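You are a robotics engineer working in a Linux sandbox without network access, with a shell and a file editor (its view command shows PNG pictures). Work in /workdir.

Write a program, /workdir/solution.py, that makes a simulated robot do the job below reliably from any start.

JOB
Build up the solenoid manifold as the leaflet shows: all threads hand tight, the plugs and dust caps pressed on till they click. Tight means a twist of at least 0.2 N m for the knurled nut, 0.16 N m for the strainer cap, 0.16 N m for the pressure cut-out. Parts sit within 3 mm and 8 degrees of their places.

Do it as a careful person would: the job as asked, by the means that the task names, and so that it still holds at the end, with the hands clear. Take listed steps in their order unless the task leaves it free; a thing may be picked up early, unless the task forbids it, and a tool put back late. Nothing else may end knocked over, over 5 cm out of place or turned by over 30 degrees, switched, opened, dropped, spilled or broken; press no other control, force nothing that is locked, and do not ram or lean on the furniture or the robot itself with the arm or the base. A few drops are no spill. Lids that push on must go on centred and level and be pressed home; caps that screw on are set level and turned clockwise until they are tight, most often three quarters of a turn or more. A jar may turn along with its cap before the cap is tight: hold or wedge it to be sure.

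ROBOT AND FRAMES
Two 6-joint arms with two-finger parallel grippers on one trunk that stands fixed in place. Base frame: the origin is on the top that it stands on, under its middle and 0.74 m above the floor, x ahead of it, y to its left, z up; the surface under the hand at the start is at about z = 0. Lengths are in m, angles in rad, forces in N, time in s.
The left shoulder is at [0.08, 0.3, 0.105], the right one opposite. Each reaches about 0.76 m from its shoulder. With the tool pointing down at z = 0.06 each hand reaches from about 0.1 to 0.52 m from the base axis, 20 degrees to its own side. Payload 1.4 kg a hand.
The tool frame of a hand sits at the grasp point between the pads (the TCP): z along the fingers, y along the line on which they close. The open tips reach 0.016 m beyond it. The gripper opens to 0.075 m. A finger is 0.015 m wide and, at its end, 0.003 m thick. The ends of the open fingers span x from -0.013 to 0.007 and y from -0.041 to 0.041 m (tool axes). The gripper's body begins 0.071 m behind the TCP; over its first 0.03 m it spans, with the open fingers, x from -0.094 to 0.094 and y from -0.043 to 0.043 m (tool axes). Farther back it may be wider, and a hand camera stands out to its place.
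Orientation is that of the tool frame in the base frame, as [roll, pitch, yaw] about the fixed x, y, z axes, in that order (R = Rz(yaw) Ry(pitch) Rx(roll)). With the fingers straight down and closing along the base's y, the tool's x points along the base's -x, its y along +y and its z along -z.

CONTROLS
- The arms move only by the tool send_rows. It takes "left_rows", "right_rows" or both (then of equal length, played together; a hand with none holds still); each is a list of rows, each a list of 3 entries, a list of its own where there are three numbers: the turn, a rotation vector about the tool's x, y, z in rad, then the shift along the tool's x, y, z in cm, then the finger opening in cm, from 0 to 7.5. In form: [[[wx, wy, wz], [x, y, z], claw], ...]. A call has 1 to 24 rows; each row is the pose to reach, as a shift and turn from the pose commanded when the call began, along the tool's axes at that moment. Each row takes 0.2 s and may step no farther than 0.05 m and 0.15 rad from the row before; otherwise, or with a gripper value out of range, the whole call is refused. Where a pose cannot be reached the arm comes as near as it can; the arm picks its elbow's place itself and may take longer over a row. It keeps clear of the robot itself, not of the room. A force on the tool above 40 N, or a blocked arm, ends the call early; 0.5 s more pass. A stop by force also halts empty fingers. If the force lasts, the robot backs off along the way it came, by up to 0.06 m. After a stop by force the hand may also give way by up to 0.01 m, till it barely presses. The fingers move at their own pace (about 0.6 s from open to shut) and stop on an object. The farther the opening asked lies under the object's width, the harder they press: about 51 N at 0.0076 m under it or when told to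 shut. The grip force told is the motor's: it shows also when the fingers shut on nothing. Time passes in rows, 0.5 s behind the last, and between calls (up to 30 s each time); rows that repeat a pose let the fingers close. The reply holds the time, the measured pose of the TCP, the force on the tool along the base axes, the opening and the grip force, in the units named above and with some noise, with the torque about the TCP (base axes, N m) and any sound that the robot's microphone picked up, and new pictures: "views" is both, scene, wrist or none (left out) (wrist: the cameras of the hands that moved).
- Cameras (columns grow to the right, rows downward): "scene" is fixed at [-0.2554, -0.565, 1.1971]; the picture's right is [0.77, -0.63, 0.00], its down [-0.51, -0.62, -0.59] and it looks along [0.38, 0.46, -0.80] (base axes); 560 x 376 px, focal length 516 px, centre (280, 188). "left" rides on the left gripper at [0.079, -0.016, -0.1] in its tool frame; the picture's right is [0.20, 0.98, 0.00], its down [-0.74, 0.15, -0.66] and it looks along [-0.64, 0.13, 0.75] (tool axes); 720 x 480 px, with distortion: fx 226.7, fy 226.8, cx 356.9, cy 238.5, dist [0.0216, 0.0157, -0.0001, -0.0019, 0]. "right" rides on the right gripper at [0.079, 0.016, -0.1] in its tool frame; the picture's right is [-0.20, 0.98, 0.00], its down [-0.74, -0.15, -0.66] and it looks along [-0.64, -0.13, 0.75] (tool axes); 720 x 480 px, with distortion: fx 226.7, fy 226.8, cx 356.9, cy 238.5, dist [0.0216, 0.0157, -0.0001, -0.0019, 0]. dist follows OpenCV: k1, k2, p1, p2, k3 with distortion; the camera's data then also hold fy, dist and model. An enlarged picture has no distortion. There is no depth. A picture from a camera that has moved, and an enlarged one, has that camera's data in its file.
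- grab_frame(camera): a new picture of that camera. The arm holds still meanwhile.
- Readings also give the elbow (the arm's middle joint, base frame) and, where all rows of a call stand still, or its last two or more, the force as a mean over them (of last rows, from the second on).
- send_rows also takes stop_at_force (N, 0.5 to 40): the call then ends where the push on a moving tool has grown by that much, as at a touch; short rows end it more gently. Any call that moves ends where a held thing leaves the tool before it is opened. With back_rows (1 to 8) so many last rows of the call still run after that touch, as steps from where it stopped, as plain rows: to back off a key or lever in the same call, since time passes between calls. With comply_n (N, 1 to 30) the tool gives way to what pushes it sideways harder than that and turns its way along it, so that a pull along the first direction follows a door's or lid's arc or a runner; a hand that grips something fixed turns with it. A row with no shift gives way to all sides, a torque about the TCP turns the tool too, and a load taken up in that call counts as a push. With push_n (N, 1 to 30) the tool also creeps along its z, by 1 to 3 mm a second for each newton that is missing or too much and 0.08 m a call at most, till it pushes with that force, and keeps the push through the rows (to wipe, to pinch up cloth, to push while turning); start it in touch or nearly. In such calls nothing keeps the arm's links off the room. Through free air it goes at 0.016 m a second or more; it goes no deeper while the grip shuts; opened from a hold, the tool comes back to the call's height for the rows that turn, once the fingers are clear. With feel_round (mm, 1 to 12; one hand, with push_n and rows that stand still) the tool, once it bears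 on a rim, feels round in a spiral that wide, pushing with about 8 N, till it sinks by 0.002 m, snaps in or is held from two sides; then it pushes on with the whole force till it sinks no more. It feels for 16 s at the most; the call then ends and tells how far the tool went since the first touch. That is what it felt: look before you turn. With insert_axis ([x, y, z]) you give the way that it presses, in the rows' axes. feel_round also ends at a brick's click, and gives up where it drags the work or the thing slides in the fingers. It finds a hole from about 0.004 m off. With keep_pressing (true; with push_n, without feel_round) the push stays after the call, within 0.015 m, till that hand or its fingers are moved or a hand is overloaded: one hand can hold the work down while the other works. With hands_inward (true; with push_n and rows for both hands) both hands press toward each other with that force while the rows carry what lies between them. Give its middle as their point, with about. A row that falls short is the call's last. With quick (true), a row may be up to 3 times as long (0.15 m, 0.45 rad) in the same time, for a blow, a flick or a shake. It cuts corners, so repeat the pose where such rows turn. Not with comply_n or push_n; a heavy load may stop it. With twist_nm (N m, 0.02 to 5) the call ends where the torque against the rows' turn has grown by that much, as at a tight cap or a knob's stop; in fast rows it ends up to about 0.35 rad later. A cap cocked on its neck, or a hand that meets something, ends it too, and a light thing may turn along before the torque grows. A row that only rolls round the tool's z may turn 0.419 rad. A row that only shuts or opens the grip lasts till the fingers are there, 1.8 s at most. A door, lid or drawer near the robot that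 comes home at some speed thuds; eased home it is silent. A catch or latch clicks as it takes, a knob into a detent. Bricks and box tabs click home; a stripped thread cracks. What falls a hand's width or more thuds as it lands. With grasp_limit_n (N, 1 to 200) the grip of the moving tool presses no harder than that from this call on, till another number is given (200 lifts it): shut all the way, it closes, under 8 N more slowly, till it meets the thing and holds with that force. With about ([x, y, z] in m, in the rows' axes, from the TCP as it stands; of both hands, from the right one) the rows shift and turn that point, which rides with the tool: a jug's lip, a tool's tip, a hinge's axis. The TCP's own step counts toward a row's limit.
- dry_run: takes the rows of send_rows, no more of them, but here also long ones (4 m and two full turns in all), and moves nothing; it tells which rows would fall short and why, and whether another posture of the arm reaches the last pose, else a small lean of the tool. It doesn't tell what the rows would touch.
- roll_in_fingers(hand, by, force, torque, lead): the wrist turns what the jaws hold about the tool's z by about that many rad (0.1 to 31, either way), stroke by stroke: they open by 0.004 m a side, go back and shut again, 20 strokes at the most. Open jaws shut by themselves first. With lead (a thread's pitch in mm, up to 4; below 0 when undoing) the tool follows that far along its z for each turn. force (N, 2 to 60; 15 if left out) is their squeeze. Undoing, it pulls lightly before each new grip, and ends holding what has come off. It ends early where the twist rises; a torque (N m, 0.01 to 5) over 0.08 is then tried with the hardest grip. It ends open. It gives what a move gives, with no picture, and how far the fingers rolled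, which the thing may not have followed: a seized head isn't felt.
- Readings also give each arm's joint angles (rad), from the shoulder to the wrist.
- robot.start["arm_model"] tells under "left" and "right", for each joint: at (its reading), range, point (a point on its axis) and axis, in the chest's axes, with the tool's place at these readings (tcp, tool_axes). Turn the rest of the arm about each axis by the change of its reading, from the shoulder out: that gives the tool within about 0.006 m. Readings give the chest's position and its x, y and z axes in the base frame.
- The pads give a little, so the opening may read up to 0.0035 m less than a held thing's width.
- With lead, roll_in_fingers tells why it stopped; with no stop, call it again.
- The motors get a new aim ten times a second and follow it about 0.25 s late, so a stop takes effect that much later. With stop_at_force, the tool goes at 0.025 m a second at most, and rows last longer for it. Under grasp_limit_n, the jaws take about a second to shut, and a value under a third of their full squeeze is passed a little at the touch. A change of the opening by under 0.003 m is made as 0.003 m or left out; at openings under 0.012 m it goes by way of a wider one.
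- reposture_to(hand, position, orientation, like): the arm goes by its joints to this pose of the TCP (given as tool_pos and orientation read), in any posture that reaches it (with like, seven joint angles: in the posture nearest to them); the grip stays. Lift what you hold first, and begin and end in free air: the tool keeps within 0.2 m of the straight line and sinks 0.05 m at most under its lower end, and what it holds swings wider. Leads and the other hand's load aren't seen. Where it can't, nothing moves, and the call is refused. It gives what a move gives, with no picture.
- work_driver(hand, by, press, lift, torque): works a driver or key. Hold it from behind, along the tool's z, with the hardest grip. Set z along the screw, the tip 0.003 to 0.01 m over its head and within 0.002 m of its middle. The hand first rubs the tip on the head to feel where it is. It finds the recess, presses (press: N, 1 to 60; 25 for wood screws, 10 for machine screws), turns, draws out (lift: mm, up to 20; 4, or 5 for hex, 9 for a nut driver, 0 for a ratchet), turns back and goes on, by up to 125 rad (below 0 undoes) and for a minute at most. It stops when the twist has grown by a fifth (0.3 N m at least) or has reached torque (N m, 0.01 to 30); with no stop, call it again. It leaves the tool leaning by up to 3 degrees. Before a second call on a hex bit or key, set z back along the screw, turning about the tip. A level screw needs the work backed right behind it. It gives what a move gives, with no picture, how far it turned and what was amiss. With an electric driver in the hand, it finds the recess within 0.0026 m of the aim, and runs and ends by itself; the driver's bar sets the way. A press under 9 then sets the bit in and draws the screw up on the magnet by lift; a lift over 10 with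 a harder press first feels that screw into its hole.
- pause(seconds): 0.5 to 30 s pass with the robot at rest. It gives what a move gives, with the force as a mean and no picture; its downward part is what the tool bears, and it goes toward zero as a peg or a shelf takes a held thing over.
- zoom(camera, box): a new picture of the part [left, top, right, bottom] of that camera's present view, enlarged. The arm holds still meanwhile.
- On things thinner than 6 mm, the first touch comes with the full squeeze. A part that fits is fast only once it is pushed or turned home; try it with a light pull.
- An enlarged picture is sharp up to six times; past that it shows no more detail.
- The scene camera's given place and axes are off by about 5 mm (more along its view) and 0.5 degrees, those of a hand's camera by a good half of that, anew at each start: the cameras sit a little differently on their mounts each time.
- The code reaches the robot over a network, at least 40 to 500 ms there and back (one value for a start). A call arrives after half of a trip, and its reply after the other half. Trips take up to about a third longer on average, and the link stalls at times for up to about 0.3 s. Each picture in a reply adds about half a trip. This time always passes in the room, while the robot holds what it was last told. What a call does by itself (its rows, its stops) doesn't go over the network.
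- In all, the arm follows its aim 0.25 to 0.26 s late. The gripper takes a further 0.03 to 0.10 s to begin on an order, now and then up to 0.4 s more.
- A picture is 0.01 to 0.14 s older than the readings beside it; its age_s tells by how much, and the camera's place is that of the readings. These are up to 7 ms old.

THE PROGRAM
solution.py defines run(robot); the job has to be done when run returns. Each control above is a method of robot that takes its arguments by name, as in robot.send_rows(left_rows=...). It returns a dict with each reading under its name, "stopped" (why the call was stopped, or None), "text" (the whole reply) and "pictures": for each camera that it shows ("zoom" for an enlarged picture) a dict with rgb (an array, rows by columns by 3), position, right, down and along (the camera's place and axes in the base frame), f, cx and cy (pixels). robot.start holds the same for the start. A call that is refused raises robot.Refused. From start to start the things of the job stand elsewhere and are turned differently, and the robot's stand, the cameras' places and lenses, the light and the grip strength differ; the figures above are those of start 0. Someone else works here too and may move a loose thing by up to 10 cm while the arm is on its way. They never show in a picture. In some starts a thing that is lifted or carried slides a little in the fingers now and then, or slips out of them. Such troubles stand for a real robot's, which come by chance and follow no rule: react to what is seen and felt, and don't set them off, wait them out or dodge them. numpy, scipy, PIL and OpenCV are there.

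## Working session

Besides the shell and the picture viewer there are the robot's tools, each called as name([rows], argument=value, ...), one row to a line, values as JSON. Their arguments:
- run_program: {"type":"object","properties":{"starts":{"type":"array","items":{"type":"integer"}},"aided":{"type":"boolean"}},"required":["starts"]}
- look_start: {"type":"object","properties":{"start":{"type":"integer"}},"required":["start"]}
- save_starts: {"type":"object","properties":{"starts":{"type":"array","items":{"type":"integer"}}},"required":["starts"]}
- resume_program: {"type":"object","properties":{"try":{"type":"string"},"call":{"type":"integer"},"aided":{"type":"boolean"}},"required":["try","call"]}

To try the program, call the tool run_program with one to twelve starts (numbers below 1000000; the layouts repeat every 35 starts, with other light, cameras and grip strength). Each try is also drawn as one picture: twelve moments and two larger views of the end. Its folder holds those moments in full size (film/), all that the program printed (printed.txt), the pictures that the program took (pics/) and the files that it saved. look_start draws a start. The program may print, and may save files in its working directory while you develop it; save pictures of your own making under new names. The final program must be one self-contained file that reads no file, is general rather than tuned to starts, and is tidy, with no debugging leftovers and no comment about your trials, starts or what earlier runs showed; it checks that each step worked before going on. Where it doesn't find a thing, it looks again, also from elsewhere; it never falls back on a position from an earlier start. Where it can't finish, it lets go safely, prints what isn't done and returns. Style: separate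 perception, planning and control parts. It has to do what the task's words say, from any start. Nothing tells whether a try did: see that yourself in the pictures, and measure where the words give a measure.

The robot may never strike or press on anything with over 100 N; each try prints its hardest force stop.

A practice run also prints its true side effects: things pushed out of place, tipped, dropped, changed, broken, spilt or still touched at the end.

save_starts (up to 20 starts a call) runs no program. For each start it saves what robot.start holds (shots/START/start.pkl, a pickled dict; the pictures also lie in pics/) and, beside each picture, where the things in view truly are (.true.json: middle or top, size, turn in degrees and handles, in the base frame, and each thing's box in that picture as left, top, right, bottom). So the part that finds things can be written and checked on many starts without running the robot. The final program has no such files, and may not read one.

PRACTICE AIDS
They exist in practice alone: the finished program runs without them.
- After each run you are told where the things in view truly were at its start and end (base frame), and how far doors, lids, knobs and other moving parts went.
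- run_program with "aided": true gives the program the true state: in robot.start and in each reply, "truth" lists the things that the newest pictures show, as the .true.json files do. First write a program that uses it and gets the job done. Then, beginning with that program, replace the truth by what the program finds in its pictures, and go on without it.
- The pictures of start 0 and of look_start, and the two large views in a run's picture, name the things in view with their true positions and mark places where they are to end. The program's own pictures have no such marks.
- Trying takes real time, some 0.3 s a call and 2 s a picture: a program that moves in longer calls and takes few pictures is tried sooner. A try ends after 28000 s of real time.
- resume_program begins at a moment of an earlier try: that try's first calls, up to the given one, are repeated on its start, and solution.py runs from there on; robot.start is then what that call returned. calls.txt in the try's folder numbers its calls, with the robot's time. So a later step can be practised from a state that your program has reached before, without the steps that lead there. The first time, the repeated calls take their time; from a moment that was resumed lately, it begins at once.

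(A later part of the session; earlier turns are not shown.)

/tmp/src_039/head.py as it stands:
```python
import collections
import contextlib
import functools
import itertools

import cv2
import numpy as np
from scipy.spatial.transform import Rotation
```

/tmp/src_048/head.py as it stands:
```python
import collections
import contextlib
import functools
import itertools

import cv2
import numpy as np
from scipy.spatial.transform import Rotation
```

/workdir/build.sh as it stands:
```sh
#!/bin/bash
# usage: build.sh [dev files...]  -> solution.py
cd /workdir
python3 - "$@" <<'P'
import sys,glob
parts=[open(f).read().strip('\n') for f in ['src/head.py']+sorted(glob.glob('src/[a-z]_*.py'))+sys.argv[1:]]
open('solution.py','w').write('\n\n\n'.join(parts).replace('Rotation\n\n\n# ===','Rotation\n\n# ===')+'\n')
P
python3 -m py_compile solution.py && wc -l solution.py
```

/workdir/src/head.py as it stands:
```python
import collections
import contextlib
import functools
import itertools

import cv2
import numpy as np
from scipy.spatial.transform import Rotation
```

```bash
cd /workdir && cat src/f_world.py; grep -n '#\|"""' src/c_kinematics.py src/d_vision.py src/e_belief.py | cut -d: -f3- | sed 's/^ *//' | grep -v '^# ===='
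```

```text
# =====================================================================================================================
# Perception: what is known of the bench, and how pictures add to it
# =====================================================================================================================

SIDES = ("left", "right")
KINDS = list(dict.fromkeys(step.kind for step in STEPS))


def other_side(side):
    return SIDES[side == "left"]


class Thing:
    """Something with a pose in the belief, relative to its parent: "bench", "manifold", a hand, or None if unknown.

    A part on the manifold knows the step that put it there, and one in a hand the grasp with which it was taken."""

    def __init__(self, shape, kind=None):
        self.shape, self.kind, self.parent = shape, kind, None
        self.last_place = self.step = self.grasp = None


class World:
    """The robot's state and all things, as far as they have been found."""

    def __init__(self, start):
        self.belief = Belief()
        self.models = {side: ArmModel(self.belief, side, start) for side in SIDES}
        self.joints, self.gaps = {}, {}
        self.read(start)
        self.scene_camera = View(start["pictures"]["scene"]).camera
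        self.belief.put("scene", self.scene_camera, spread_of(np.array([5, 5, 10]) * MM, 0.5 * DEG, self.scene_camera))
        self.manifold, self.leaflet = Thing(MANIFOLD), Thing(LEAFLET)
        self.parts = [Thing(step.kind.shape, step.kind) for step in STEPS]

    def read(self, reply):
        for side in SIDES:
            self.joints[side] = self.models[side].chain.joints_at(tool_reading(reply, side))
            self.gaps[side] = reply[side + "_grip_width"]

    def origin(self, parent):
        if parent in SIDES:
            return self.models[parent].tool(self.joints[parent])
        return self.pose(self.manifold) if parent == "manifold" else Uncertain(np.eye(4))

    def pose(self, thing):
        return self.origin(thing.parent) @ self.belief.pose(thing)

    def frame(self, thing):
        return self.pose(thing).frame

    def middle(self, thing):
        return apply(self.frame(thing), thing.shape.middle)

    def put(self, thing, parent, frame, spread, step=None):
        """Says where a thing is, relative to its parent."""
        thing.parent, thing.step = parent, step
        self.belief.put(thing, frame, spread)

    def attach(self, part, hold):
        """Notes that a hand has gripped a part; the pads centre and square it."""
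        deviation = self.origin(hold.side).inverse() @ self.pose(part) @ Uncertain(hold.spin @ hold.grasp.frame)
        free = np.array([1, 0, 1, 0, 1, 0])
        held = Uncertain(nudged(np.eye(4), free * difference(deviation.frame, np.eye(4))),
                         free[:, None] * deviation.slope) @ Uncertain(inv(hold.grasp.frame))
        part.parent, part.step, part.grasp = hold.side, None, hold.grasp
        self.belief.put(part, held.frame, grip_spread(held.frame, 0.7 * MM, 2 * DEG), held.slope)

    def sits_as(self, part, grasp, leeway=1.0):
        """Whether a held part sits in the hand much as a grasp has it."""
        return (separation(self.belief.values[part], inv(grasp.frame)) / (3.5 * MM, 5 * DEG) < leeway).all()

    def mount(self, part, step, doubt, tilt=1):
        """Notes that a part is on a step's seat, with doubts about its height (m) and its tilt (degrees)."""
        spread = spread_of([0.6 * MM, 0.6 * MM, doubt], np.array([tilt, tilt, 0.3 if part.kind.turned else 3]) * DEG,
                           about=4 * MM * Z)
        self.put(part, "manifold", self.seat_on_manifold(step, step.seat), spread, step)

    def lose(self, part):
        part.last_place, part.parent, part.step = self.middle(part) * (1, 1, 0), None, None

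    def held(self, side):
        return next((part for part in self.parts if part.parent == side), None)

    def mounted(self, step):
        return next((part for part in self.parts if part.step is step), None)

    def missing(self):
        return [part for part in self.parts if part.parent is None]

    def loose(self, place, within=np.inf):
        """The parts that lie on the bench within a distance of a place, the nearest first."""
        apart = {part: np.linalg.norm((self.middle(part) - place)[:2]) for part in self.parts if part.parent == "bench"}
        return sorted((part for part in apart if apart[part] < within), key=apart.get)

    def seat_on_manifold(self, step, height):
        """The pose on the manifold of a part that is over its seat with its foot at a height (mm)."""
        base = np.eye(4)
        if step.base and self.mounted(step.base):
            coil = self.belief.values[self.mounted(step.base)]
            base = pose(coil[:3, 3] * (1, 1, 0), heading(coil[:, 0]) * Z)
        elif step.base:
            base = self.seat_on_manifold(step.base, 0)
        return base @ pose(np.array([*step.place, height]) * MM)

    def seat(self, step, height):
        return self.frame(self.manifold) @ self.seat_on_manifold(step, height)

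    def standing(self, without=None):
        """The robot's parts that never move, without one side's pedestal if asked."""
        return [Body(MAST, np.eye(4)), *[Body(FOOT_PLATE, model.foot) for model in self.models.values()],
                *[Body(PEDESTAL, model.foot) for side, model in self.models.items() if side != without]]

    def arm_bodies(self, side, joints=None):
        model = self.models[side]
        links, tools = model.links((self.joints[side] if joints is None else joints)[None])
        return [*[Body(shape, links[0, link]) for link, shape in LIMB_SHAPES.items()], Body(HAND, tools[0]),
                Body(finger_shape(round(self.gaps[side] / MM, 1)), tools[0])]

    def bodies(self, without=None):
        """How everything but the arms looks."""
        bodies = [Body(thing.shape, self.frame(thing)) for thing in (self.manifold, self.leaflet, *self.parts)
                  if thing.parent and thing is not without]
        bench = self.frame(self.manifold) if self.manifold.parent else STRAIGHT_AHEAD
        return bodies + [Body(shape, bench) for shape in (HOLDER, BACKGROUND, FLOOR)] + self.standing()

    def hulls(self, side=None, without=None):
        """The room that the parts take up, without what one hand holds."""
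        return [Body(part.kind.hull, self.frame(part)) for part in self.parts
                if part.parent not in (None, side) and part is not without]

    def fixtures(self):
        """The room that the manifold and what stands round it take up."""
        if not self.manifold.parent:
            return [Body(UNEXPLORED, np.eye(4))]
        frame = self.frame(self.manifold)
        leaflet = (Body(LEAFLET_HULL, self.frame(self.leaflet)) if self.leaflet.parent
                   else Body(LEAFLET_ROOM, frame @ LEAFLET_PLACE))
        return [leaflet, *[Body(shape, frame) for shape in (MANIFOLD, HOLDER, BACKGROUND)]]

    def obstacles(self, side, without=None, parked=False):
        """What an arm has to keep clear of, with the other arm where it is or where it parks."""
        return [*self.hulls(side, without), *self.fixtures(), *self.standing(side),
                *self.arm_bodies(other_side(side), PARKED if parked else None)]

    def tool_doubt(self, side):
        """The standard deviation (m) of where a hand is among the things."""
        tool = self.pose(self.manifold).inverse() @ self.origin(side) if self.manifold.parent else self.origin(side)
        return np.sqrt(np.trace(self.belief.spread(tool)[:3, :3]))


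def model_error(view, frame, shape):
    """The covariance of the error that an imperfect model leaves in a fit: mostly along the line of sight."""
    offset = apply(frame, shape.middle) - frame[:3, 3]
    sight = frame[:3, 3] + offset - view.eye
    share, turn = (0.008, 0.8 * DEG) if shape.radius < 0.06 else (0.0015, 0.08 * DEG)
    across = 0.1 * MM + 0.2 / view.scale(view.eye + sight)
    return spread_of([across, across, across + (0.04 if shape.soft else share) * np.linalg.norm(sight)], turn,
                     pose(turn=turn_between(Z, unit(sight))), offset)


def resting_spread(frame, kind, shift=30 * MM, turn=20 * DEG, flat=True):
    """The covariance of the pose of a part that rests on a level surface, or leans on something if not flat."""
    rise, tilt = (0.3 * MM, 0.3 * DEG) if flat else (2 * MM, 14 * DEG)
    turns = [tilt, tilt, turn]
    if kind.turned:
        turns[2 if abs(frame[2, 2]) > 0.7 else 0] = 0.3 * DEG
    return spread_of([shift, shift, rise], turns, pose(turn=heading(frame[:, 2]) * Z), frame[:3, :3] @ kind.hull.middle)


def grip_spread(frame, shift, turn):
    """The covariance of the pose of a part in the hand, which can slide and swivel between the pads."""
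    return spread_of([shift, 0.15 * MM, shift], [0.5 * DEG, turn, 0.5 * DEG], about=TIP / 2 * Z - frame[:3, 3])


def resting_frames(kind, place, rests, pace=15):
    """The poses in which a part can rest at a place."""
    return [pose(place, yaw * DEG * Z) @ rest for rest in rests
            for yaw in ([0] if kind.turned and abs(rest[2, 2]) > 0.99 else range(0, 360, pace))]


class Eyes:
    """Takes pictures and brings what they show into the belief."""

    def __init__(self, robot, world):
        self.robot, self.world, self.belief = robot, world, world.belief
        self.lenses = {name: View(picture) for name, picture in robot.start["pictures"].items()}

    def camera(self, name, joints=None):
        if name == "scene":
            return self.belief.pose("scene")
        return self.world.models[name].camera(self.world.joints[name] if joints is None else joints)

    def take(self, name, point=None, span=None):
        """A picture from a camera: all that it sees, or a span (m) about a point."""
        lens = self.lenses[name]
        lens.camera, centre, size = self.camera(name).frame, lens.size / 2, lens.size * 1.0
        if point is not None:
            size *= np.clip(span * lens.scale(point) / size[0], 1 / 6, 1)
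            centre = np.clip(lens.project(point), size / 2, lens.size - size / 2)
        return self.zoom(name, centre - size / 2, centre + size / 2)

    def tiles(self, name, count):
        """Enlarged pictures, count by count, that cover all that a camera sees."""
        size = self.lenses[name].size / count
        return [self.zoom(name, size * cell, size * cell + size) for cell in itertools.product(range(count), repeat=2)]

    def zoom(self, name, low, high):
        reply = self.robot.zoom(camera=name, box=[round(float(edge), 3) for edge in (*low, *high)])
        return self.adopt(name, reply["pictures"]["zoom"])

    def adopt(self, name, picture):
        view, lens = View(picture), self.lenses[name]
        view.name, view.joints = name, None
        if name == "scene":
            view.aim = inv(self.world.scene_camera) @ view.camera
        else:
            model = self.world.models[name]
            view.joints = self.world.joints[name]
            view.aim = inv(model.chain.forward(view.joints) @ model.mount) @ view.camera
            model.forget(view.joints)
        self.refresh(view)
        view.weigh_wood(self.world.bodies(), lens.wood)
        lens.wood = 0.7 * lens.wood + 0.3 * view.wood
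        lens.white = view.white = np.maximum(lens.white, view.white)
        return view

    def viewpoint(self, view):
        return self.camera(view.name, view.joints) @ Uncertain(view.aim)

    def refresh(self, view):
        view.camera = self.viewpoint(view).frame
        view.robot = [body for side in SIDES for body in self.world.arm_bodies(side)
                      if side != view.name or body.shape not in (HAND, LIMB_SHAPES[4])]
        if view.name in SIDES:
            view.robot.append(Body(PALM, self.world.origin(view.name).frame))

    def expectation(self, view, locate):
        """A function that gives a pose as it would appear if the view's camera were where it is now thought to be."""
        camera = Uncertain(view.camera)
        return lambda: camera @ (self.viewpoint(view).inverse() @ locate())

    def doubt(self, view, thing):
        """How far (m) from its expected place a thing may appear."""
        spread = self.belief.spread(self.expectation(view, lambda: self.world.pose(thing))())
        return 3 * np.sqrt(np.trace(spread[:3, :3]))

    def measure(self, view, shape, locate, others, least, starts=(None,), retries=0):
        """Fits a shape to the view near the pose that locate() gives, and takes that in if it fits well enough."""
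        self.refresh(view)
        predict = self.expectation(view, locate)
        body = Body(shape, predict().frame)
        floor = model_error(view, body.frame, shape)
        spread = self.belief.spread(predict()) + floor
        reach = np.clip(2.5 * np.sqrt(np.trace(spread[:3, :3])) * view.scale(body.middle), 6, 50)
        best = best_fit(view, body, others, spread, reach, least + 0.1, starts, retries)
        step = difference(best.frame, body.frame)
        surprise = step @ np.linalg.solve(spread, step)
        if best.quality < least or best.count < 30 or surprise > 40:
            return False
        soften = np.linalg.inv(np.eye(6) + best.information @ floor)
        self.belief.observe(predict, best.frame, soften @ best.information, soften @ np.linalg.solve(spread, step))
        self.refresh(view)
        return True

    def measure_thing(self, view, thing, least=0.4, **options):
        world = self.world
        return self.measure(view, thing.shape, lambda: world.pose(thing), world.bodies(thing), least, **options)

    def measure_fingers(self, view):
        """Learns how a hand's camera sits from the fingers in its picture."""
        shape, side = finger_shape(round(self.world.gaps[view.name] / MM, 1)), view.name
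        self.refresh(view)
        return self.measure(view, shape, lambda: self.world.origin(side), [], 0.45, retries=5)

    def find_manifold(self, view):
        """Looks for the manifold anywhere that it can stand before the robot."""
        matches = []
        for y in (-0.3, -0.15, 0, 0.15, 0.3):
            frames = [shifted(STRAIGHT_AHEAD, y * Y) @ pose(turn=yaw * DEG * Z) for yaw in range(-45, 46, 5)]
            if view.inside(view.project(frames[0][:3, 3]), -40):
                matches += match(view, MANIFOLD, frames, self.world.bodies(), 0.13)[:2]
        for found in sorted(matches, key=lambda found: -found.gain)[:4]:
            self.world.put(self.world.manifold, "bench", found.frame, spread_of([0.03, 0.03, 0], [0, 0, 6 * DEG]))
            if self.measure_thing(view, self.world.manifold, 0.45, starts=[None, found.frame], retries=4):
                return True
            self.world.manifold.parent = None
        return False

    def find_leaflet(self, view, least):
        """Looks for the leaflet behind the manifold, unless it has been found; it has to fit with a least quality."""
        world = self.world
        if not world.leaflet.parent:
            world.put(world.leaflet, "manifold", LEAFLET_PLACE, spread_of([0.07, 0.02, 0.004], [DEG, 0, 8 * DEG]))
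            starts = [world.frame(world.leaflet) @ pose((x * MM, y * MM, 0), yaw * DEG * Z)
                      for x, y, yaw in itertools.product(range(-140, 141, 35), (-20, 0, 20), range(-16, 17, 4))]
            if not self.measure_thing(view, world.leaflet, least, starts=starts):
                world.leaflet.parent = None
# Kinematics
"""One arm's joints: a turntable, three parallel pitch joints, a yaw joint and a roll joint."""
"""For each row of joint angles, how each of the six links has moved from the model's posture."""
"""A point on each joint's axis, the axes, and the tool's pose."""
"""The elbow-up joint angles for each tool pose, and the least room (rad) that they leave to any limit."""
# Perception, one picture at a time: colours, rendering, and fitting a known shape to what is seen
"""For a grid of colours relative to the bench's wood, and last for glare, how plausible (0 to 1) each class is."""
"""A picture without distortion, with its camera's pose and the parts of the robot that hide some of it."""
"""Takes the colour of the bare bench, against which all others are judged, from where no body hides it."""
"""For each pixel, its column of the colour table."""
"""Pixels to the metre at a point."""
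"""How well the colours of pixels suit classes."""
"""For each unit ray the distance, the colour class and the normal of the nearest surface."""
"""Points along the edges of a body that should show in a view, with the colours on their two sides."""
"""Points by shifts: how much the picture looks like each edge that far from where it is expected."""
"""The shift of the whole outline in the picture that suits it best, and how well."""
"""How far across each point the real edge lies, and how sure that is."""
"""How far each point moves across its edge in the picture for a step of the body's frame."""
# The quality is the share of the expected edges that is seen; the last two tell that for each point on them.
"""The pose that suits a body's edges best, given the covariance of its present one and a search width (px)."""
"""The best of the fits from some starts, and from random ones as long as none is of enough quality."""
"""How much the edges that one fit has and another has not speak for it."""
"""For each cell of a grid, how well its colour suits a class that is expected in it or next to it."""
"""Renders poses of a shape and slides them over the picture by up to reach (m); gives the best of each.
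The gain is the area (square mm) that the shape explains better than the other bodies and the bench do."""
"""From -1 to 1: how much better the picture's colours suit the scene with a body than without it."""
# Perception over time: one Kalman filter for the errors of the arms and cameras and for the poses of all things
"""A pose, with the slope that tells how it moves with the belief's errors."""
"""Entries of six numbers each, poses or joint vectors, with the joint covariance of their errors."""
"""Sets an entry whose error is the slope times the errors so far, plus new noise."""
"""Takes in a pose that was measured, with its information and the information vector left over at it."""
"""Where an arm truly is for given joint readings: offsets, gearing, sag, a displaced foot, and a local slack."""
# The finger tips start within millimetres of their reading: the foot makes up for what the offsets shift them.
"""The torque that gravity puts on each joint, for rows of joint angles."""
"""For rows of readings, the true poses of the links about the foot, and of the tool."""
"""The tool's true pose at a reading."""
"""The readings at which the tool truly has these poses, and the room that they leave to the limits."""
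"""The slack that was learnt in one posture holds only near it, and the offsets creep as the arm moves."""
```

```bash
cd /workdir && sed -n '1,6p;230,260p' runs/049_start229/calls.txt | cut -c1-260; cat runs/049_start229/printed.txt | tail -5 | cut -c1-300; ./build.sh && python3 tools/flakes.py solution.py | grep -v "unused local" | grep -v NUT | head; md5sum solution.py; cp solution.py /tmp/final_candidate_1.py; grep -n "open(\|truth\|pickle\|print(" solution.py
```

```text
1 8.5 s send_rows
2 11.5 s send_rows
3 11.7 s zoom
4 12.0 s zoom
5 12.4 s zoom
6 16.2 s send_rows
230 352.4 s send_rows
231 358.0 s send_rows
232 359.1 s send_rows
233 364.6 s send_rows
234 366.1 s send_rows
235 371.7 s send_rows
236 372.8 s send_rows
237 378.3 s send_rows
238 379.7 s send_rows
239 385.2 s send_rows
240 386.3 s send_rows
241 391.9 s send_rows
242 393.2 s send_rows
243 399.1 s send_rows
244 400.2 s send_rows
245 405.8 s send_rows
246 407.1 s send_rows
247 408.4 s send_rows
248 414.2 s send_rows
249 415.4 s send_rows
250 420.5 s send_rows
251 421.8 s send_rows
252 423.0 s send_rows
253 426.5 s send_rows
254 427.6 s send_rows
255 429.2 s send_rows
256 429.4 s zoom
257 437.2 s send_rows
258 442.0 s send_rows
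259 442.2 s zoom
260 448.3 s send_rows
end 2626s cpu 349
2704 solution.py
42eb4779d1b7079d44a27b6d9a6e7115  solution.py
2692:                print(f"Not done: part {number}, the {step.kind.name}.")
2694:                print(f"Not known to be home: part {number}, the {step.kind.name}.")
2702:        print(f"Gave up: {trouble}.")
```

run_program(starts=[20,21,22,23,24,25,26,27,28,29,30,31])

```text
start 20: the program ran to its end; ended at 2413 s after 1216 calls; force stops 0; side effects: none; picture: runs/050_start20/film.png
truly, at the start (base frame, m): seal ring middle [0.228, -0.074, 0.004], turned 175.0 degrees; valve coil middle [0.138, 0.169, 0.02], turned -75.0 degrees; seal ring middle [0.367, 0.092, 0.004], turned -76.0 degrees; valve coil middle [0.142, -0.102, 0.02], turned 103.0 degrees; seal ring middle [0.145, 0.224, 0.004], turned 95.0 degrees; valve coil middle [0.446, 0.117, 0.02], turned 61.0 degrees; mesh strainer middle [0.33, 0.143, 0.024], turned 121.0 degrees; knurled nut middle [0.538, -0.433, 0.008], turned -105.0 degrees; coil plug middle [0.416, -0.607, 0.013], turned 87.0 degrees; knurled nut middle [0.227, -0.26, 0.008], turned 173.0 degrees; coil plug middle [0.493, -0.589, 0.013], turned -172.0 degrees; knurled nut middle [0.255, -0.325, 0.008], turned -83.0 degrees; coil plug middle [0.488, -0.506, 0.013], turned -32.0 degrees; strainer cap middle [0.166, 0.1, 0.014], turned 80.0 degrees; pressure cut-out middle [0.432, -0.689, 0.013], turned 42.0 degrees; dust cap middle [0.27, -0.48, 0.008], turned -134.0 degrees
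truly, at the end (base frame, m): valve coil middle [0.342, -0.173, 0.076], turned -86.0 degrees; seal ring middle [0.363, -0.244, 0.052], turned -16.0 degrees; valve coil middle [0.347, -0.245, 0.076], turned -86.0 degrees; valve coil middle [0.351, -0.317, 0.076], turned -86.0 degrees; mesh strainer middle [0.354, -0.096, 0.076], turned 111.0 degrees; knurled nut middle [0.368, -0.316, 0.104], turned 86.0 degrees; coil plug middle [0.318, -0.246, 0.086], turned -86.0 degrees; knurled nut middle [0.359, -0.172, 0.104], turned 176.0 degrees; coil plug middle [0.322, -0.319, 0.086], turned -86.0 degrees; knurled nut middle [0.363, -0.244, 0.104], turned 60.0 degrees; coil plug middle [0.313, -0.175, 0.086], turned -86.0 degrees; strainer cap middle [0.354, -0.096, 0.092], turned 158.0 degrees; pressure cut-out middle [0.373, -0.392, 0.088], turned 53.0 degrees; dust cap middle [0.416, -0.092, 0.064], turned -160.0 degrees; dust cap middle [0.435, -0.388, 0.064], turned 78.0 degrees; plug holder middle [0.356, -0.554, 0.011], turned -78.0 degrees

start 21: the program ran to its end; ended at 2744 s after 1327 calls; force stops 1, the hardest at 40 N; side effects: none; picture: runs/050_start21/film.png
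truly, at the start (base frame, m): valve coil middle [0.329, 0.724, 0.02], turned -158.0 degrees; seal ring middle [0.3, 0.421, 0.004], turned 65.0 degrees; valve coil middle [0.501, 0.372, 0.02], turned 164.0 degrees; seal ring middle [0.244, 0.563, 0.004], turned -29.0 degrees; valve coil middle [0.498, 0.578, 0.02], turned 5.0 degrees; mesh strainer middle [0.255, 0.685, 0.024], turned 149.0 degrees; knurled nut middle [0.29, 0.285, 0.008], turned 76.0 degrees; coil plug middle [0.123, 0.041, 0.013], turned 142.0 degrees; knurled nut middle [0.052, 0.094, 0.008], turned -77.0 degrees; coil plug middle [0.01, 0.109, 0.013], turned -49.0 degrees; knurled nut middle [0.223, 0.218, 0.008], turned -3.0 degrees; coil plug middle [0.188, -0.151, 0.013], turned -156.0 degrees; pressure cut-out middle [-0.012, -0.127, 0.013], turned 23.0 degrees; dust cap middle [0.097, 0.172, 0.008], turned -115.0 degrees; dust cap middle [0.347, -0.052, 0.008], turned 43.0 degrees; leaflet middle [0.603, 0.135, 0.133], turned -102.0 degrees
truly, at the end (base frame, m): valve coil middle [0.354, 0.3, 0.076], turned -101.0 degrees; seal ring middle [0.37, 0.297, 0.052], turned 135.0 degrees; valve coil middle [0.341, 0.229, 0.076], turned -101.0 degrees; valve coil middle [0.326, 0.159, 0.076], turned -101.0 degrees; knurled nut middle [0.37, 0.297, 0.104], turned 43.0 degrees; coil plug middle [0.325, 0.306, 0.086], turned -101.0 degrees; knurled nut middle [0.343, 0.156, 0.104], turned -59.0 degrees; coil plug middle [0.312, 0.235, 0.086], turned -101.0 degrees; knurled nut middle [0.357, 0.226, 0.104], turned 135.0 degrees; coil plug middle [0.298, 0.165, 0.086], turned -101.0 degrees; strainer cap middle [0.385, 0.372, 0.092], turned -101.0 degrees; pressure cut-out middle [0.328,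 0.081, 0.088], turned 4.0 degrees; dust cap middle [0.446, 0.36, 0.064], turned -171.0 degrees; dust cap middle [0.389, 0.069, 0.064], turned 59.0 degrees

start 22: the program ran to its end; ended at 2275 s after 1197 calls; force stops 0; side effects: none; picture: runs/050_start22/film.png
truly, at the start (base frame, m): valve coil middle [0.385, 0.351, 0.02], turned -153.0 degrees; seal ring middle [0.211, 0.33, 0.004], turned -114.0 degrees; valve coil middle [0.386, 0.174, 0.02], turned -57.0 degrees; seal ring middle [0.467, 0.215, 0.004], turned 105.0 degrees; valve coil middle [0.295, 0.415, 0.02], turned 137.0 degrees; mesh strainer middle [0.071, 0.14, 0.024], turned -47.0 degrees; knurled nut middle [0.292, -0.535, 0.008], turned 78.0 degrees; coil plug middle [0.373, -0.175, 0.021], turned 138.0 degrees; knurled nut middle [0.197, -0.061, 0.008], turned -161.0 degrees; coil plug middle [0.204, -0.34, 0.013], turned 86.0 degrees; knurled nut middle [0.399, -0.469, 0.008], turned -64.0 degrees; coil plug middle [0.222, -0.242, 0.013], turned 71.0 degrees; strainer cap middle [0.603, 0.198, 0.014], turned -22.0 degrees; pressure cut-out middle [0.217, -0.43, 0.013], turned -87.0 degrees; dust cap middle [0.244, -0.109, 0.008], turned -22.0 degrees; dust cap middle [0.421, -0.328, 0.008], turned 29.0 degrees
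truly, at the end (base frame, m): valve coil middle [0.328, 0.004, 0.076], turned -96.0 degrees; valve coil middle [0.321, -0.067, 0.076], turned -96.0 degrees; seal ring middle [0.337, -0.069, 0.052], turned 9.0 degrees; valve coil middle [0.314, -0.139, 0.076], turned -96.0 degrees; knurled nut middle [0.33, -0.141, 0.104], turned -147.0 degrees; coil plug middle [0.299, 0.007, 0.086], turned -96.0 degrees; knurled nut middle [0.344, 0.002, 0.104], turned -50.0 degrees; coil plug middle [0.285, -0.136, 0.086], turned -96.0 degrees; knurled nut middle [0.337, -0.069, 0.104], turned 99.0 degrees; coil plug middle [0.292, -0.065, 0.086], turned -96.0 degrees; strainer cap middle [0.351, 0.078, 0.092], turned 3.0 degrees; pressure cut-out middle [0.323, -0.217, 0.088], turned 47.0 degrees; dust cap middle [0.413, 0.072, 0.064], turned 37.0 degrees; dust cap middle [0.384, -0.223, 0.064], turned 68.0 degrees; plug holder middle [0.281, -0.385, 0.011], turned -96.0 degrees

start 23: the program ran to its end; ended at 2441 s after 1241 calls; force stops 0; side effects: none; picture: runs/050_start23/film.png
truly, at the start (base frame, m): valve coil middle [0.442, 0.11, 0.02], turned -125.0 degrees; seal ring middle [0.643, 0.067, 0.004], turned 45.0 degrees; valve coil middle [0.225, -0.128, 0.02], turned 167.0 degrees; valve coil middle [0.187, 0.257, 0.02], turned -31.0 degrees; mesh strainer middle [0.113, -0.038, 0.024], turned -154.0 degrees; knurled nut middle [0.437, -0.296, 0.008], turned 160.0 degrees; coil plug middle [0.236, -0.277, 0.013], turned 19.0 degrees; knurled nut middle [0.206, -0.44, 0.008], turned 57.0 degrees; coil plug middle [0.39, -0.225, 0.021], turned -122.0 degrees; knurled nut middle [0.136, -0.241, 0.008], turned -121.0 degrees; coil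 plug middle [0.122, -0.579, 0.013], turned 74.0 degrees; pressure cut-out middle [0.414, -0.473, 0.013], turned 126.0 degrees; dust cap middle [0.466, -0.555, 0.008], turned 84.0 degrees; dust cap middle [0.416, -0.413, 0.008], turned -66.0 degrees; leaflet middle [0.609, -0.227, 0.133], turned -93.0 degrees; plug holder middle [0.274, -0.502, 0.011], turned -95.0 degrees
truly, at the end (base frame, m): valve coil middle [0.318, -0.113, 0.076], turned -95.0 degrees; seal ring middle [0.321, -0.257, 0.052], turned -38.0 degrees; valve coil middle [0.311, -0.184, 0.076], turned -95.0 degrees; valve coil middle [0.305, -0.256, 0.076], turned -96.0 degrees; knurled nut middle [0.334, -0.114, 0.104], turned -52.0 degrees; coil plug middle [0.289, -0.11, 0.086], turned -95.0 degrees; knurled nut middle [0.321, -0.258, 0.104], turned 156.0 degrees; coil plug middle [0.282, -0.182, 0.086], turned -96.0 degrees; knurled nut middle [0.328, -0.186, 0.104], turned -81.0 degrees; coil plug middle [0.276, -0.253, 0.086], turned -96.0 degrees; strainer cap middle [0.341, -0.038, 0.092], turned -124.0 degrees; pressure cut-out middle [0.314, -0.333, 0.088], turned -5.0 degrees; dust cap middle [0.376, -0.339, 0.064], turned -116.0 degrees; plug holder middle [0.274, -0.502, 0.011], turned -95.0 degrees

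start 24: the program ran to its end; ended at 2692 s after 1258 calls; force stops 0; side effects: none; picture: runs/050_start24/film.png
truly, at the start (base frame, m): seal ring middle [0.457, -0.038, 0.004], turned -70.0 degrees; valve coil middle [0.251, -0.069, 0.02], turned -159.0 degrees; seal ring middle [0.177, -0.249, 0.004], turned -112.0 degrees; valve coil middle [0.406, 0.036, 0.02], turned 36.0 degrees; seal ring middle [0.228, -0.168, 0.004], turned 111.0 degrees; valve coil middle [0.328, 0.193, 0.02], turned -117.0 degrees; mesh strainer middle [0.516, -0.193, 0.024], turned 79.0 degrees; knurled nut middle [0.516, -0.325, 0.008], turned -68.0 degrees; coil plug middle [0.385, -0.591, 0.013], turned -55.0 degrees; knurled nut middle [0.267, -0.604, 0.008], turned -144.0 degrees; coil plug middle [0.457, -0.727, 0.013], turned 116.0 degrees; knurled nut middle [0.365, -0.762, 0.008], turned 23.0 degrees; coil plug middle [0.473, -0.491, 0.013], turned -117.0 degrees; strainer cap middle [0.171, 0.134, 0.014], turned -34.0 degrees; pressure cut-out middle [0.644, -0.469, 0.013], turned 97.0 degrees; dust cap middle [0.286, -0.4, 0.008], turned 29.0 degrees
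truly, at the end (base frame, m): seal ring middle [0.383, -0.357, 0.052], turned 162.0 degrees; valve coil middle [0.354, -0.215, 0.076], turned -84.0 degrees; valve coil middle [0.36, -0.286, 0.076], turned -85.0 degrees; valve coil middle [0.367, -0.359, 0.076], turned -85.0 degrees; knurled nut middle [0.37, -0.214, 0.104], turned 73.0 degrees; coil plug middle [0.339, -0.361, 0.086], turned -84.0 degrees; knurled nut middle [0.377, -0.285, 0.104], turned -19.0 degrees; coil plug middle [0.331, -0.289, 0.086], turned -85.0 degrees; knurled nut middle [0.383, -0.357, 0.104], turned 147.0 degrees; coil plug middle [0.325, -0.218, 0.086], turned -85.0 degrees; strainer cap middle [0.363, -0.138, 0.092], turned 53.0 degrees; pressure cut-out middle [0.391, -0.433, 0.088], turned -152.0 degrees; dust cap middle [0.424, -0.132, 0.064], turned -145.0 degrees; dust cap middle [0.452, -0.427, 0.064], turned 107.0 degrees; plug holder middle [0.34, -0.618, 0.011], turned -88.0 degrees

start 25: the program ran to its end; ended at 2177 s after 1092 calls; force stops 0; side effects: none; picture: runs/050_start25/film.png
truly, at the start (base frame, m): seal ring middle [0.317, 0.244, 0.004], turned -70.0 degrees; valve coil middle [0.525, 0.328, 0.02], turned 173.0 degrees; seal ring middle [0.431, 0.659, 0.004], turned -154.0 degrees; valve coil middle [0.457, 0.515, 0.02], turned -84.0 degrees; seal ring middle [0.377, 0.442, 0.004], turned -109.0 degrees; valve coil middle [0.232, 0.335, 0.02], turned -94.0 degrees; mesh strainer middle [0.221, 0.182, 0.024], turned -65.0 degrees; knurled nut middle [0.181, 0.032, 0.008], turned -158.0 degrees; coil plug middle [0.5, 0.055, 0.013], turned 43.0 degrees; knurled nut middle [0.29, 0.195, 0.008], turned -39.0 degrees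; coil plug middle [0.431, -0.193, 0.013], turned -135.0 degrees; coil plug middle [0.219, -0.142, 0.013], turned 126.0 degrees; strainer cap middle [0.318, 0.312, 0.014], turned -31.0 degrees; pressure cut-out middle [0.359, -0.213, 0.013], turned 66.0 degrees; dust cap middle [0.246, -0.288, 0.008], turned 12.0 degrees; dust cap middle [0.265, 0.024, 0.008], turned 71.0 degrees
truly, at the end (base frame, m): seal ring middle [0.388, 0.292, 0.052], turned 33.0 degrees; valve coil middle [0.372, 0.295, 0.076], turned -97.0 degrees; seal ring middle [0.371, 0.149, 0.052], turned 136.0 degrees; valve coil middle [0.363, 0.223, 0.076], turned -97.0 degrees; seal ring middle [0.38, 0.221, 0.052], turned -144.0 degrees; valve coil middle [0.354, 0.151, 0.076], turned -97.0 degrees; knurled nut middle [0.379, 0.221, 0.104], turned -40.0 degrees; coil plug middle [0.343, 0.298, 0.086], turned -98.0 degrees; knurled nut middle [0.388, 0.292, 0.104], turned 164.0 degrees; coil plug middle [0.326, 0.155, 0.086], turned -97.0 degrees; knurled nut middle [0.371, 0.149, 0.104], turned 58.0 degrees; coil plug middle [0.334, 0.226, 0.086], turned -97.0 degrees; strainer cap middle [0.398, 0.368, 0.092], turned -68.0 degrees; pressure cut-out middle [0.361, 0.074, 0.088], turned -52.0 degrees; dust cap middle [0.459, 0.36, 0.064], turned 60.0 degrees; dust cap middle [0.423, 0.066, 0.064], turned -10.0 degrees

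start 26: the program ran to its end; ended at 2555 s after 1173 calls; force stops 0; side effects: none; picture: runs/050_start26/film.png
truly, at the start (base frame, m): seal ring middle [0.276, -0.12, 0.004], turned 138.0 degrees; valve coil middle [0.549, 0.35, 0.02], turned 46.0 degrees; seal ring middle [0.409, 0.383, 0.004], turned 170.0 degrees; valve coil middle [0.447, 0.186, 0.02], turned -90.0 degrees; seal ring middle [0.305, 0.149, 0.004], turned -97.0 degrees; valve coil middle [0.275, 0.235, 0.02], turned 85.0 degrees; mesh strainer middle [0.509, 0.28, 0.024], turned 170.0 degrees; knurled nut middle [0.211, -0.314, 0.008], turned 126.0 degrees; coil plug middle [0.317, -0.408, 0.013], turned -142.0 degrees; knurled nut middle [0.146, -0.107, 0.008], turned -128.0 degrees; coil plug middle [0.11, -0.452, 0.013], turned -66.0 degrees; knurled nut middle [0.374, -0.309, 0.008], turned 152.0 degrees; coil plug middle [0.12, -0.082, 0.013], turned 174.0 degrees; strainer cap middle [0.342, 0.4, 0.014], turned -156.0 degrees; pressure cut-out middle [0.071, -0.099, 0.013], turned -135.0 degrees; dust cap middle [0.566, -0.353, 0.008], turned -153.0 degrees
truly, at the end (base frame, m): valve coil middle [0.344, 0.041, 0.076], turned -101.0 degrees; seal ring middle [0.335, -0.104, 0.052], turned -87.0 degrees; valve coil middle [0.331, -0.03, 0.076], turned -100.0 degrees; seal ring middle [0.36, 0.038, 0.052], turned -154.0 degrees; valve coil middle [0.319, -0.101, 0.076], turned -100.0 degrees; mesh strainer middle [0.374, 0.112, 0.076], turned 159.0 degrees; knurled nut middle [0.334, -0.104, 0.104], turned -83.0 degrees; coil plug middle [0.302, -0.025, 0.086], turned -100.0 degrees; knurled nut middle [0.36, 0.038, 0.104], turned -50.0 degrees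; coil plug middle [0.29, -0.096, 0.086], turned -100.0 degrees; knurled nut middle [0.347, -0.033, 0.104], turned -77.0 degrees; coil plug middle [0.315, 0.046, 0.086], turned -101.0 degrees; strainer cap middle [0.374, 0.112, 0.092], turned -159.0 degrees; pressure cut-out middle [0.321, -0.179, 0.088], turned 87.0 degrees; dust cap middle [0.382, -0.19, 0.064], turned -46.0 degrees; plug holder middle [0.266, -0.344, 0.011], turned -100.0 degrees

start 27: the program ran to its end; ended at 3068 s after 1561 calls; force stops 0; side effects: none; picture: runs/050_start27/film.png
truly, at the start (base frame, m): seal ring middle [0.085, 0.122, 0.004], turned -145.0 degrees; valve coil middle [0.192, -0.115, 0.02], turned -19.0 degrees; seal ring middle [0.113, 0.002, 0.004], turned -107.0 degrees; valve coil middle [0.253, -0.248, 0.02], turned 68.0 degrees; seal ring middle [0.393, -0.064, 0.004], turned 143.0 degrees; valve coil middle [0.294, 0.037, 0.02], turned 124.0 degrees; mesh strainer middle [0.464, -0.14, 0.024], turned -129.0 degrees; knurled nut middle [0.218, -0.349, 0.008], turned 137.0 degrees; coil plug middle [0.454, -0.497, 0.013], turned -179.0 degrees; knurled nut middle [0.274, -0.343, 0.008], turned 160.0 degrees; coil plug middle [0.321, -0.758, 0.013], turned -167.0 degrees; knurled nut middle [0.526, -0.653, 0.008], turned 100.0 degrees; coil plug middle [0.349, -0.607, 0.013], turned 120.0 degrees; strainer cap middle [0.48, -0.013, 0.014], turned -124.0 degrees; pressure cut-out middle [0.395, -0.75, 0.013], turned 93.0 degrees; dust cap middle [0.511, -0.598, 0.008], turned 54.0 degrees
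truly, at the end (base frame, m): valve coil middle [0.337, -0.224, 0.076], turned -85.0 degrees; valve coil middle [0.344, -0.296, 0.076], turned -85.0 degrees; valve coil middle [0.35, -0.367, 0.076], turned -84.0 degrees; knurled nut middle [0.36, -0.294, 0.104], turned -103.0 degrees; coil plug middle [0.308, -0.227, 0.086], turned -84.0 degrees; knurled nut middle [0.353, -0.223, 0.104], turned 7.0 degrees; coil plug middle [0.315, -0.298, 0.086], turned -85.0 degrees; coil plug middle [0.356, -0.607, 0.013], turned 121.0 degrees; strainer cap middle [0.346, -0.147, 0.092], turned 60.0 degrees; pressure cut-out middle [0.374, -0.441, 0.088], turned 156.0 degrees; dust cap middle [0.408, -0.141, 0.064], turned 122.0 degrees; dust cap middle [0.436, -0.436, 0.064], turned 99.0 degrees; plug holder middle [0.319, -0.638, 0.011], turned -75.0 degrees
Gave up: no coil plug is to be found.
Not done: part 17, the coil plug.

start 28: the program ran to its end; ended at 442 s after 240 calls; force stops 0; side effects: none; picture: runs/050_start28/film.png
truly, at the start (base frame, m): seal ring middle [0.287, 0.303, 0.004], turned 123.0 degrees; valve coil middle [0.408, 0.332, 0.02], turned 67.0 degrees; seal ring middle [0.414, 0.609, 0.004], turned 167.0 degrees; valve coil middle [0.646, 0.443, 0.02], turned -174.0 degrees; seal ring middle [0.481, 0.395, 0.004], turned -119.0 degrees; valve coil middle [0.717, 0.595, 0.02], turned 156.0 degrees; mesh strainer middle [0.499, 0.615, 0.024], turned -23.0 degrees; knurled nut middle [0.233, 0.206, 0.008], turned 54.0 degrees; coil plug middle [0.151, 0.034, 0.015], turned 133.0 degrees; knurled nut middle [0.252, 0.137, 0.008], turned -15.0 degrees; coil plug middle [0.343, 0.197, 0.015], turned 137.0 degrees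; knurled nut middle [-0.005, 0.097, 0.008], turned -148.0 degrees; coil plug middle [0.021, -0.084, 0.013], turned 93.0 degrees; strainer cap middle [0.739, 0.346, 0.014], turned 55.0 degrees; pressure cut-out middle [0.517, 0.156, 0.013], turned -161.0 degrees; dust cap middle [0.221, -0.234, 0.008], turned 109.0 degrees
truly, at the end (base frame, m): seal ring middle [0.287, 0.303, 0.004], turned 123.0 degrees; valve coil middle [0.408, 0.332, 0.02], turned 67.0 degrees; seal ring middle [0.414, 0.609, 0.004], turned 167.0 degrees; valve coil middle [0.646, 0.443, 0.02], turned -174.0 degrees; seal ring middle [0.458, 0.428, 0.004], turned -148.0 degrees; valve coil middle [0.717, 0.595, 0.02], turned 156.0 degrees; mesh strainer middle [0.507, 0.302, 0.076], turned -49.0 degrees; knurled nut middle [0.233, 0.206, 0.008], turned 54.0 degrees; coil plug middle [0.151, 0.034, 0.015], turned 133.0 degrees; knurled nut middle [0.252, 0.137, 0.008], turned -15.0 degrees; coil plug middle [0.343, 0.197, 0.015], turned 137.0 degrees; coil plug middle [0.021, -0.084, 0.013], turned 93.0 degrees; strainer cap middle [0.739, 0.346, 0.014], turned 55.0 degrees; pressure cut-out middle [0.517, 0.156, 0.013], turned -161.0 degrees; dust cap middle [0.552, 0.26, 0.064], turned -174.0 degrees; dust cap middle [0.352, 0.042, 0.064], turned 1.0 degrees
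Gave up: no hand can get at the strainer cap and bring it to its place.
Not done: part 4, the strainer cap.
Not done: part 5, the pressure cut-out.
Not done: part 6, the seal ring.
Not done: part 7, the seal ring.
Not done: part 8, the seal ring.
Not done: part 9, the blue coil.
Not done: part 10, the green coil.
Not done: part 11, the red coil.
Not done: part 12, the knurled nut.
Not done: part 13, the knurled nut.
Not done: part 14, the knurled nut.
Not done: part 15, the coil plug.
Not done: part 16, the coil plug.
Not done: part 17, the coil plug.

start 29: the program ran to its end; ended at 2327 s after 1186 calls; force stops 0; side effects: none; picture: runs/050_start29/film.png
truly, at the start (base frame, m): seal ring middle [0.245, -0.076, 0.004], turned -93.0 degrees; valve coil middle [0.333, 0.271, 0.02], turned -25.0 degrees; seal ring middle [0.34, 0.104, 0.004], turned 109.0 degrees; valve coil middle [0.149, 0.043, 0.02], turned -139.0 degrees; valve coil middle [0.233, 0.197, 0.02], turned -34.0 degrees; mesh strainer middle [0.299, 0.013, 0.024], turned -179.0 degrees; knurled nut middle [0.498, -0.423, 0.008], turned 149.0 degrees; coil plug middle [0.271, -0.561, 0.013], turned 68.0 degrees; knurled nut middle [0.195, -0.196, 0.008], turned -94.0 degrees; coil plug middle [0.271, -0.446, 0.013], turned 21.0 degrees; knurled nut middle [0.426, -0.47, 0.008], turned -29.0 degrees; coil plug middle [0.531, -0.528, 0.013], turned 90.0 degrees; strainer cap middle [0.39, 0.155, 0.014], turned 149.0 degrees; pressure cut-out middle [0.267, -0.14, 0.013], turned -77.0 degrees; dust cap middle [0.423, -0.577, 0.008], turned -94.0 degrees; dust cap middle [0.449, -0.359, 0.008], turned 126.0 degrees
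truly, at the end (base frame, m): valve coil middle [0.328, -0.042, 0.076], turned -84.0 degrees; seal ring middle [0.352, -0.111, 0.052], turned 87.0 degrees; valve coil middle [0.336, -0.113, 0.076], turned -84.0 degrees; valve coil middle [0.344, -0.185, 0.076], turned -84.0 degrees; knurled nut middle [0.352, -0.111, 0.104], turned -71.0 degrees; coil plug middle [0.307, -0.116, 0.086], turned -84.0 degrees; knurled nut middle [0.345, -0.04, 0.104], turned 62.0 degrees; coil plug middle [0.299, -0.045, 0.086], turned -84.0 degrees; knurled nut middle [0.36, -0.183, 0.104], turned 95.0 degrees; coil plug middle [0.315, -0.188, 0.086], turned -84.0 degrees; strainer cap middle [0.337, 0.036, 0.092], turned -174.0 degrees; pressure cut-out middle [0.368, -0.258, 0.088], turned 36.0 degrees; dust cap middle [0.398, 0.043, 0.064], turned -27.0 degrees; dust cap middle [0.43, -0.252, 0.064], turned -109.0 degrees; plug holder middle [0.362, -0.432, 0.011], turned -84.0 degrees; spray can middle [0.62, 0.42, 0.1], turned -78.0 degrees

start 30: the program ran to its end; ended at 2744 s after 1339 calls; force stops 0; side effects: none; picture: runs/050_start30/film.png
truly, at the start (base frame, m): seal ring middle [0.221, 0.652, 0.004], turned 4.0 degrees; valve coil middle [0.325, 0.512, 0.02], turned 160.0 degrees; valve coil middle [0.168, 0.495, 0.02], turned 74.0 degrees; seal ring middle [0.434, 0.389, 0.004], turned 95.0 degrees; valve coil middle [0.252, 0.309, 0.02], turned -9.0 degrees; mesh strainer middle [0.296, 0.698, 0.024], turned 107.0 degrees; knurled nut middle [0.468, -0.287, 0.008], turned -90.0 degrees; coil plug middle [0.234, 0.081, 0.013], turned 161.0 degrees; knurled nut middle [0.436, -0.003, 0.008], turned 48.0 degrees; coil plug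 middle [0.125, 0.07, 0.013], turned -92.0 degrees; knurled nut middle [0.182, -0.089, 0.008], turned 91.0 degrees; coil plug middle [0.28, -0.048, 0.013], turned -65.0 degrees; pressure cut-out middle [0.188, -0.022, 0.013], turned 172.0 degrees; dust cap middle [0.222, 0.238, 0.008], turned 171.0 degrees; dust cap middle [0.428, -0.061, 0.008], turned 164.0 degrees; plug holder middle [0.264, -0.162, 0.011], turned -95.0 degrees
truly, at the end (base frame, m): valve coil middle [0.306, 0.269, 0.076], turned -93.0 degrees; valve coil middle [0.302, 0.197, 0.076], turned -93.0 degrees; seal ring middle [0.322, 0.268, 0.052], turned 61.0 degrees; valve coil middle [0.298, 0.125, 0.076], turned -93.0 degrees; knurled nut middle [0.315, 0.124, 0.104], turned 57.0 degrees; coil plug middle [0.277, 0.271, 0.086], turned -94.0 degrees; knurled nut middle [0.322, 0.268, 0.104], turned 31.0 degrees; coil plug middle [0.273, 0.198, 0.086], turned -92.0 degrees; knurled nut middle [0.319, 0.196, 0.104], turned 164.0 degrees; coil plug middle [0.27, 0.127, 0.086], turned -93.0 degrees; strainer cap middle [0.327, 0.344, 0.092], turned 123.0 degrees; pressure cut-out middle [0.311, 0.049, 0.088], turned -25.0 degrees; dust cap middle [0.388, 0.341, 0.064], turned -119.0 degrees; dust cap middle [0.373, 0.045, 0.064], turned 40.0 degrees; plug holder middle [0.264, -0.162, 0.011], turned -95.0 degrees

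start 31: the program ran to its end; ended at 2480 s after 1259 calls; force stops 0; side effects: none; picture: runs/050_start31/film.png
truly, at the start (base frame, m): seal ring middle [0.411, 0.163, 0.004], turned 74.0 degrees; valve coil middle [0.499, 0.204, 0.02], turned -51.0 degrees; seal ring middle [0.338, 0.158, 0.004], turned -132.0 degrees; valve coil middle [0.041, 0.101, 0.02], turned -133.0 degrees; seal ring middle [0.222, 0.057, 0.004], turned -76.0 degrees; valve coil middle [0.158, -0.089, 0.02], turned 85.0 degrees; mesh strainer middle [0.41, 0.284, 0.024], turned -144.0 degrees; knurled nut middle [0.056, -0.458, 0.008], turned -34.0 degrees; coil plug middle [0.252, -0.561, 0.013], turned -112.0 degrees; knurled nut middle [0.472, -0.453, 0.008], turned 141.0 degrees; coil plug middle [0.233, -0.306, 0.013], turned 141.0 degrees; knurled nut middle [0.561, -0.492, 0.008], turned -152.0 degrees; coil plug middle [0.285, -0.501, 0.013], turned -135.0 degrees; strainer cap middle [0.409, 0.099, 0.014], turned 42.0 degrees; pressure cut-out middle [0.225, -0.21, 0.013], turned -174.0 degrees; dust cap middle [0.47, -0.358, 0.008], turned -106.0 degrees
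truly, at the end (base frame, m): seal ring middle [0.344, -0.208, 0.052], turned -26.0 degrees; valve coil middle [0.318, -0.066, 0.076], turned -86.0 degrees; seal ring middle [0.34, -0.136, 0.052], turned 140.0 degrees; valve coil middle [0.323, -0.137, 0.076], turned -87.0 degrees; valve coil middle [0.328, -0.209, 0.076], turned -87.0 degrees; mesh strainer middle [0.33, 0.011, 0.076], turned 168.0 degrees; knurled nut middle [0.345, -0.208, 0.104], turned 106.0 degrees; coil plug middle [0.299, -0.211, 0.086], turned -86.0 degrees; knurled nut middle [0.335, -0.064, 0.104], turned -68.0 degrees; coil plug middle [0.289, -0.067, 0.086], turned -86.0 degrees; knurled nut middle [0.34, -0.136, 0.104], turned -29.0 degrees; coil plug middle [0.294, -0.139, 0.086], turned -87.0 degrees; strainer cap middle [0.33, 0.011, 0.092], turned 75.0 degrees; pressure cut-out middle [0.35, -0.284, 0.088], turned -30.0 degrees; dust cap middle [0.391, 0.016, 0.064], turned -86.0 degrees; dust cap middle [0.412, -0.28, 0.064], turned 23.0 degrees
```

```bash
cd /workdir && ls runs/050_start27/pics | wc -l && ls runs/050_start27/pics | tail -4 && ls runs/050_start28/pics | tail -12; for d in runs/050*; do echo $d $(stat -c %y $d/printed.txt | cut -c12-19); done; ls dev shots | head -80 | tr '\n' ' '
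```

```text
1034
992_zoom.json
992_zoom.png
995_zoom.json
995_zoom.png
246_zoom.json
246_zoom.png
255_zoom.json
255_zoom.png
257_zoom.json
257_zoom.png
259_zoom.json
259_zoom.png
262_zoom.json
262_zoom.png
272_zoom.json
272_zoom.png
runs/050_start20 21:42:53
runs/050_start21 21:43:40
runs/050_start22 21:42:52
runs/050_start23 21:42:21
runs/050_start24 21:43:51
runs/050_start25 21:42:48
runs/050_start26 21:42:48
runs/050_start27 23:37:56
runs/050_start28 22:00:41
runs/050_start29 21:42:22
runs/050_start30 21:42:17
runs/050_start31 21:43:43
dev: MP.pkl PP.pkl ba.py ba006.pkl ba1.py batch.py cand_stats.py cm_test.py cmdfit.py col0.py collect_survey.py colours.py common0.py common1.py confirm_test.py digest.py drop_sim.py drops.py end_eval.py end_rep.py end_rep2.py err.pkl err0.py exp1.py exp2.py fault.py fault2.py fing.pkl first_look.py fit_stats.py flip.py flip_eval.py guard.pkl guard_eval.py held_test.py held_z.py ident_eval.py ident_pics.py ident_show.py idle_drift.py kin0.py leaf_all.py leaf_test.py lib0.py lib1.py lib2.py logging_layer.py man0.py man1.py manifolds.pkl mc_plate.py mk.py nut_look.py ov.py parts0.py parts1.py plan_sim.py plug_opt.py plug_opt2.py plug_set.py refit.py rests.py ring_dims.py ring_ov.py ring_slip.py ring_sq.py ring_sq2.py ring_xy.py ring_z.py ring_z2.py rl.py seg.sh selfcol.py selfcol2.py show.py sight_ov.py subset.py surv_eval.py survey.py 
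```

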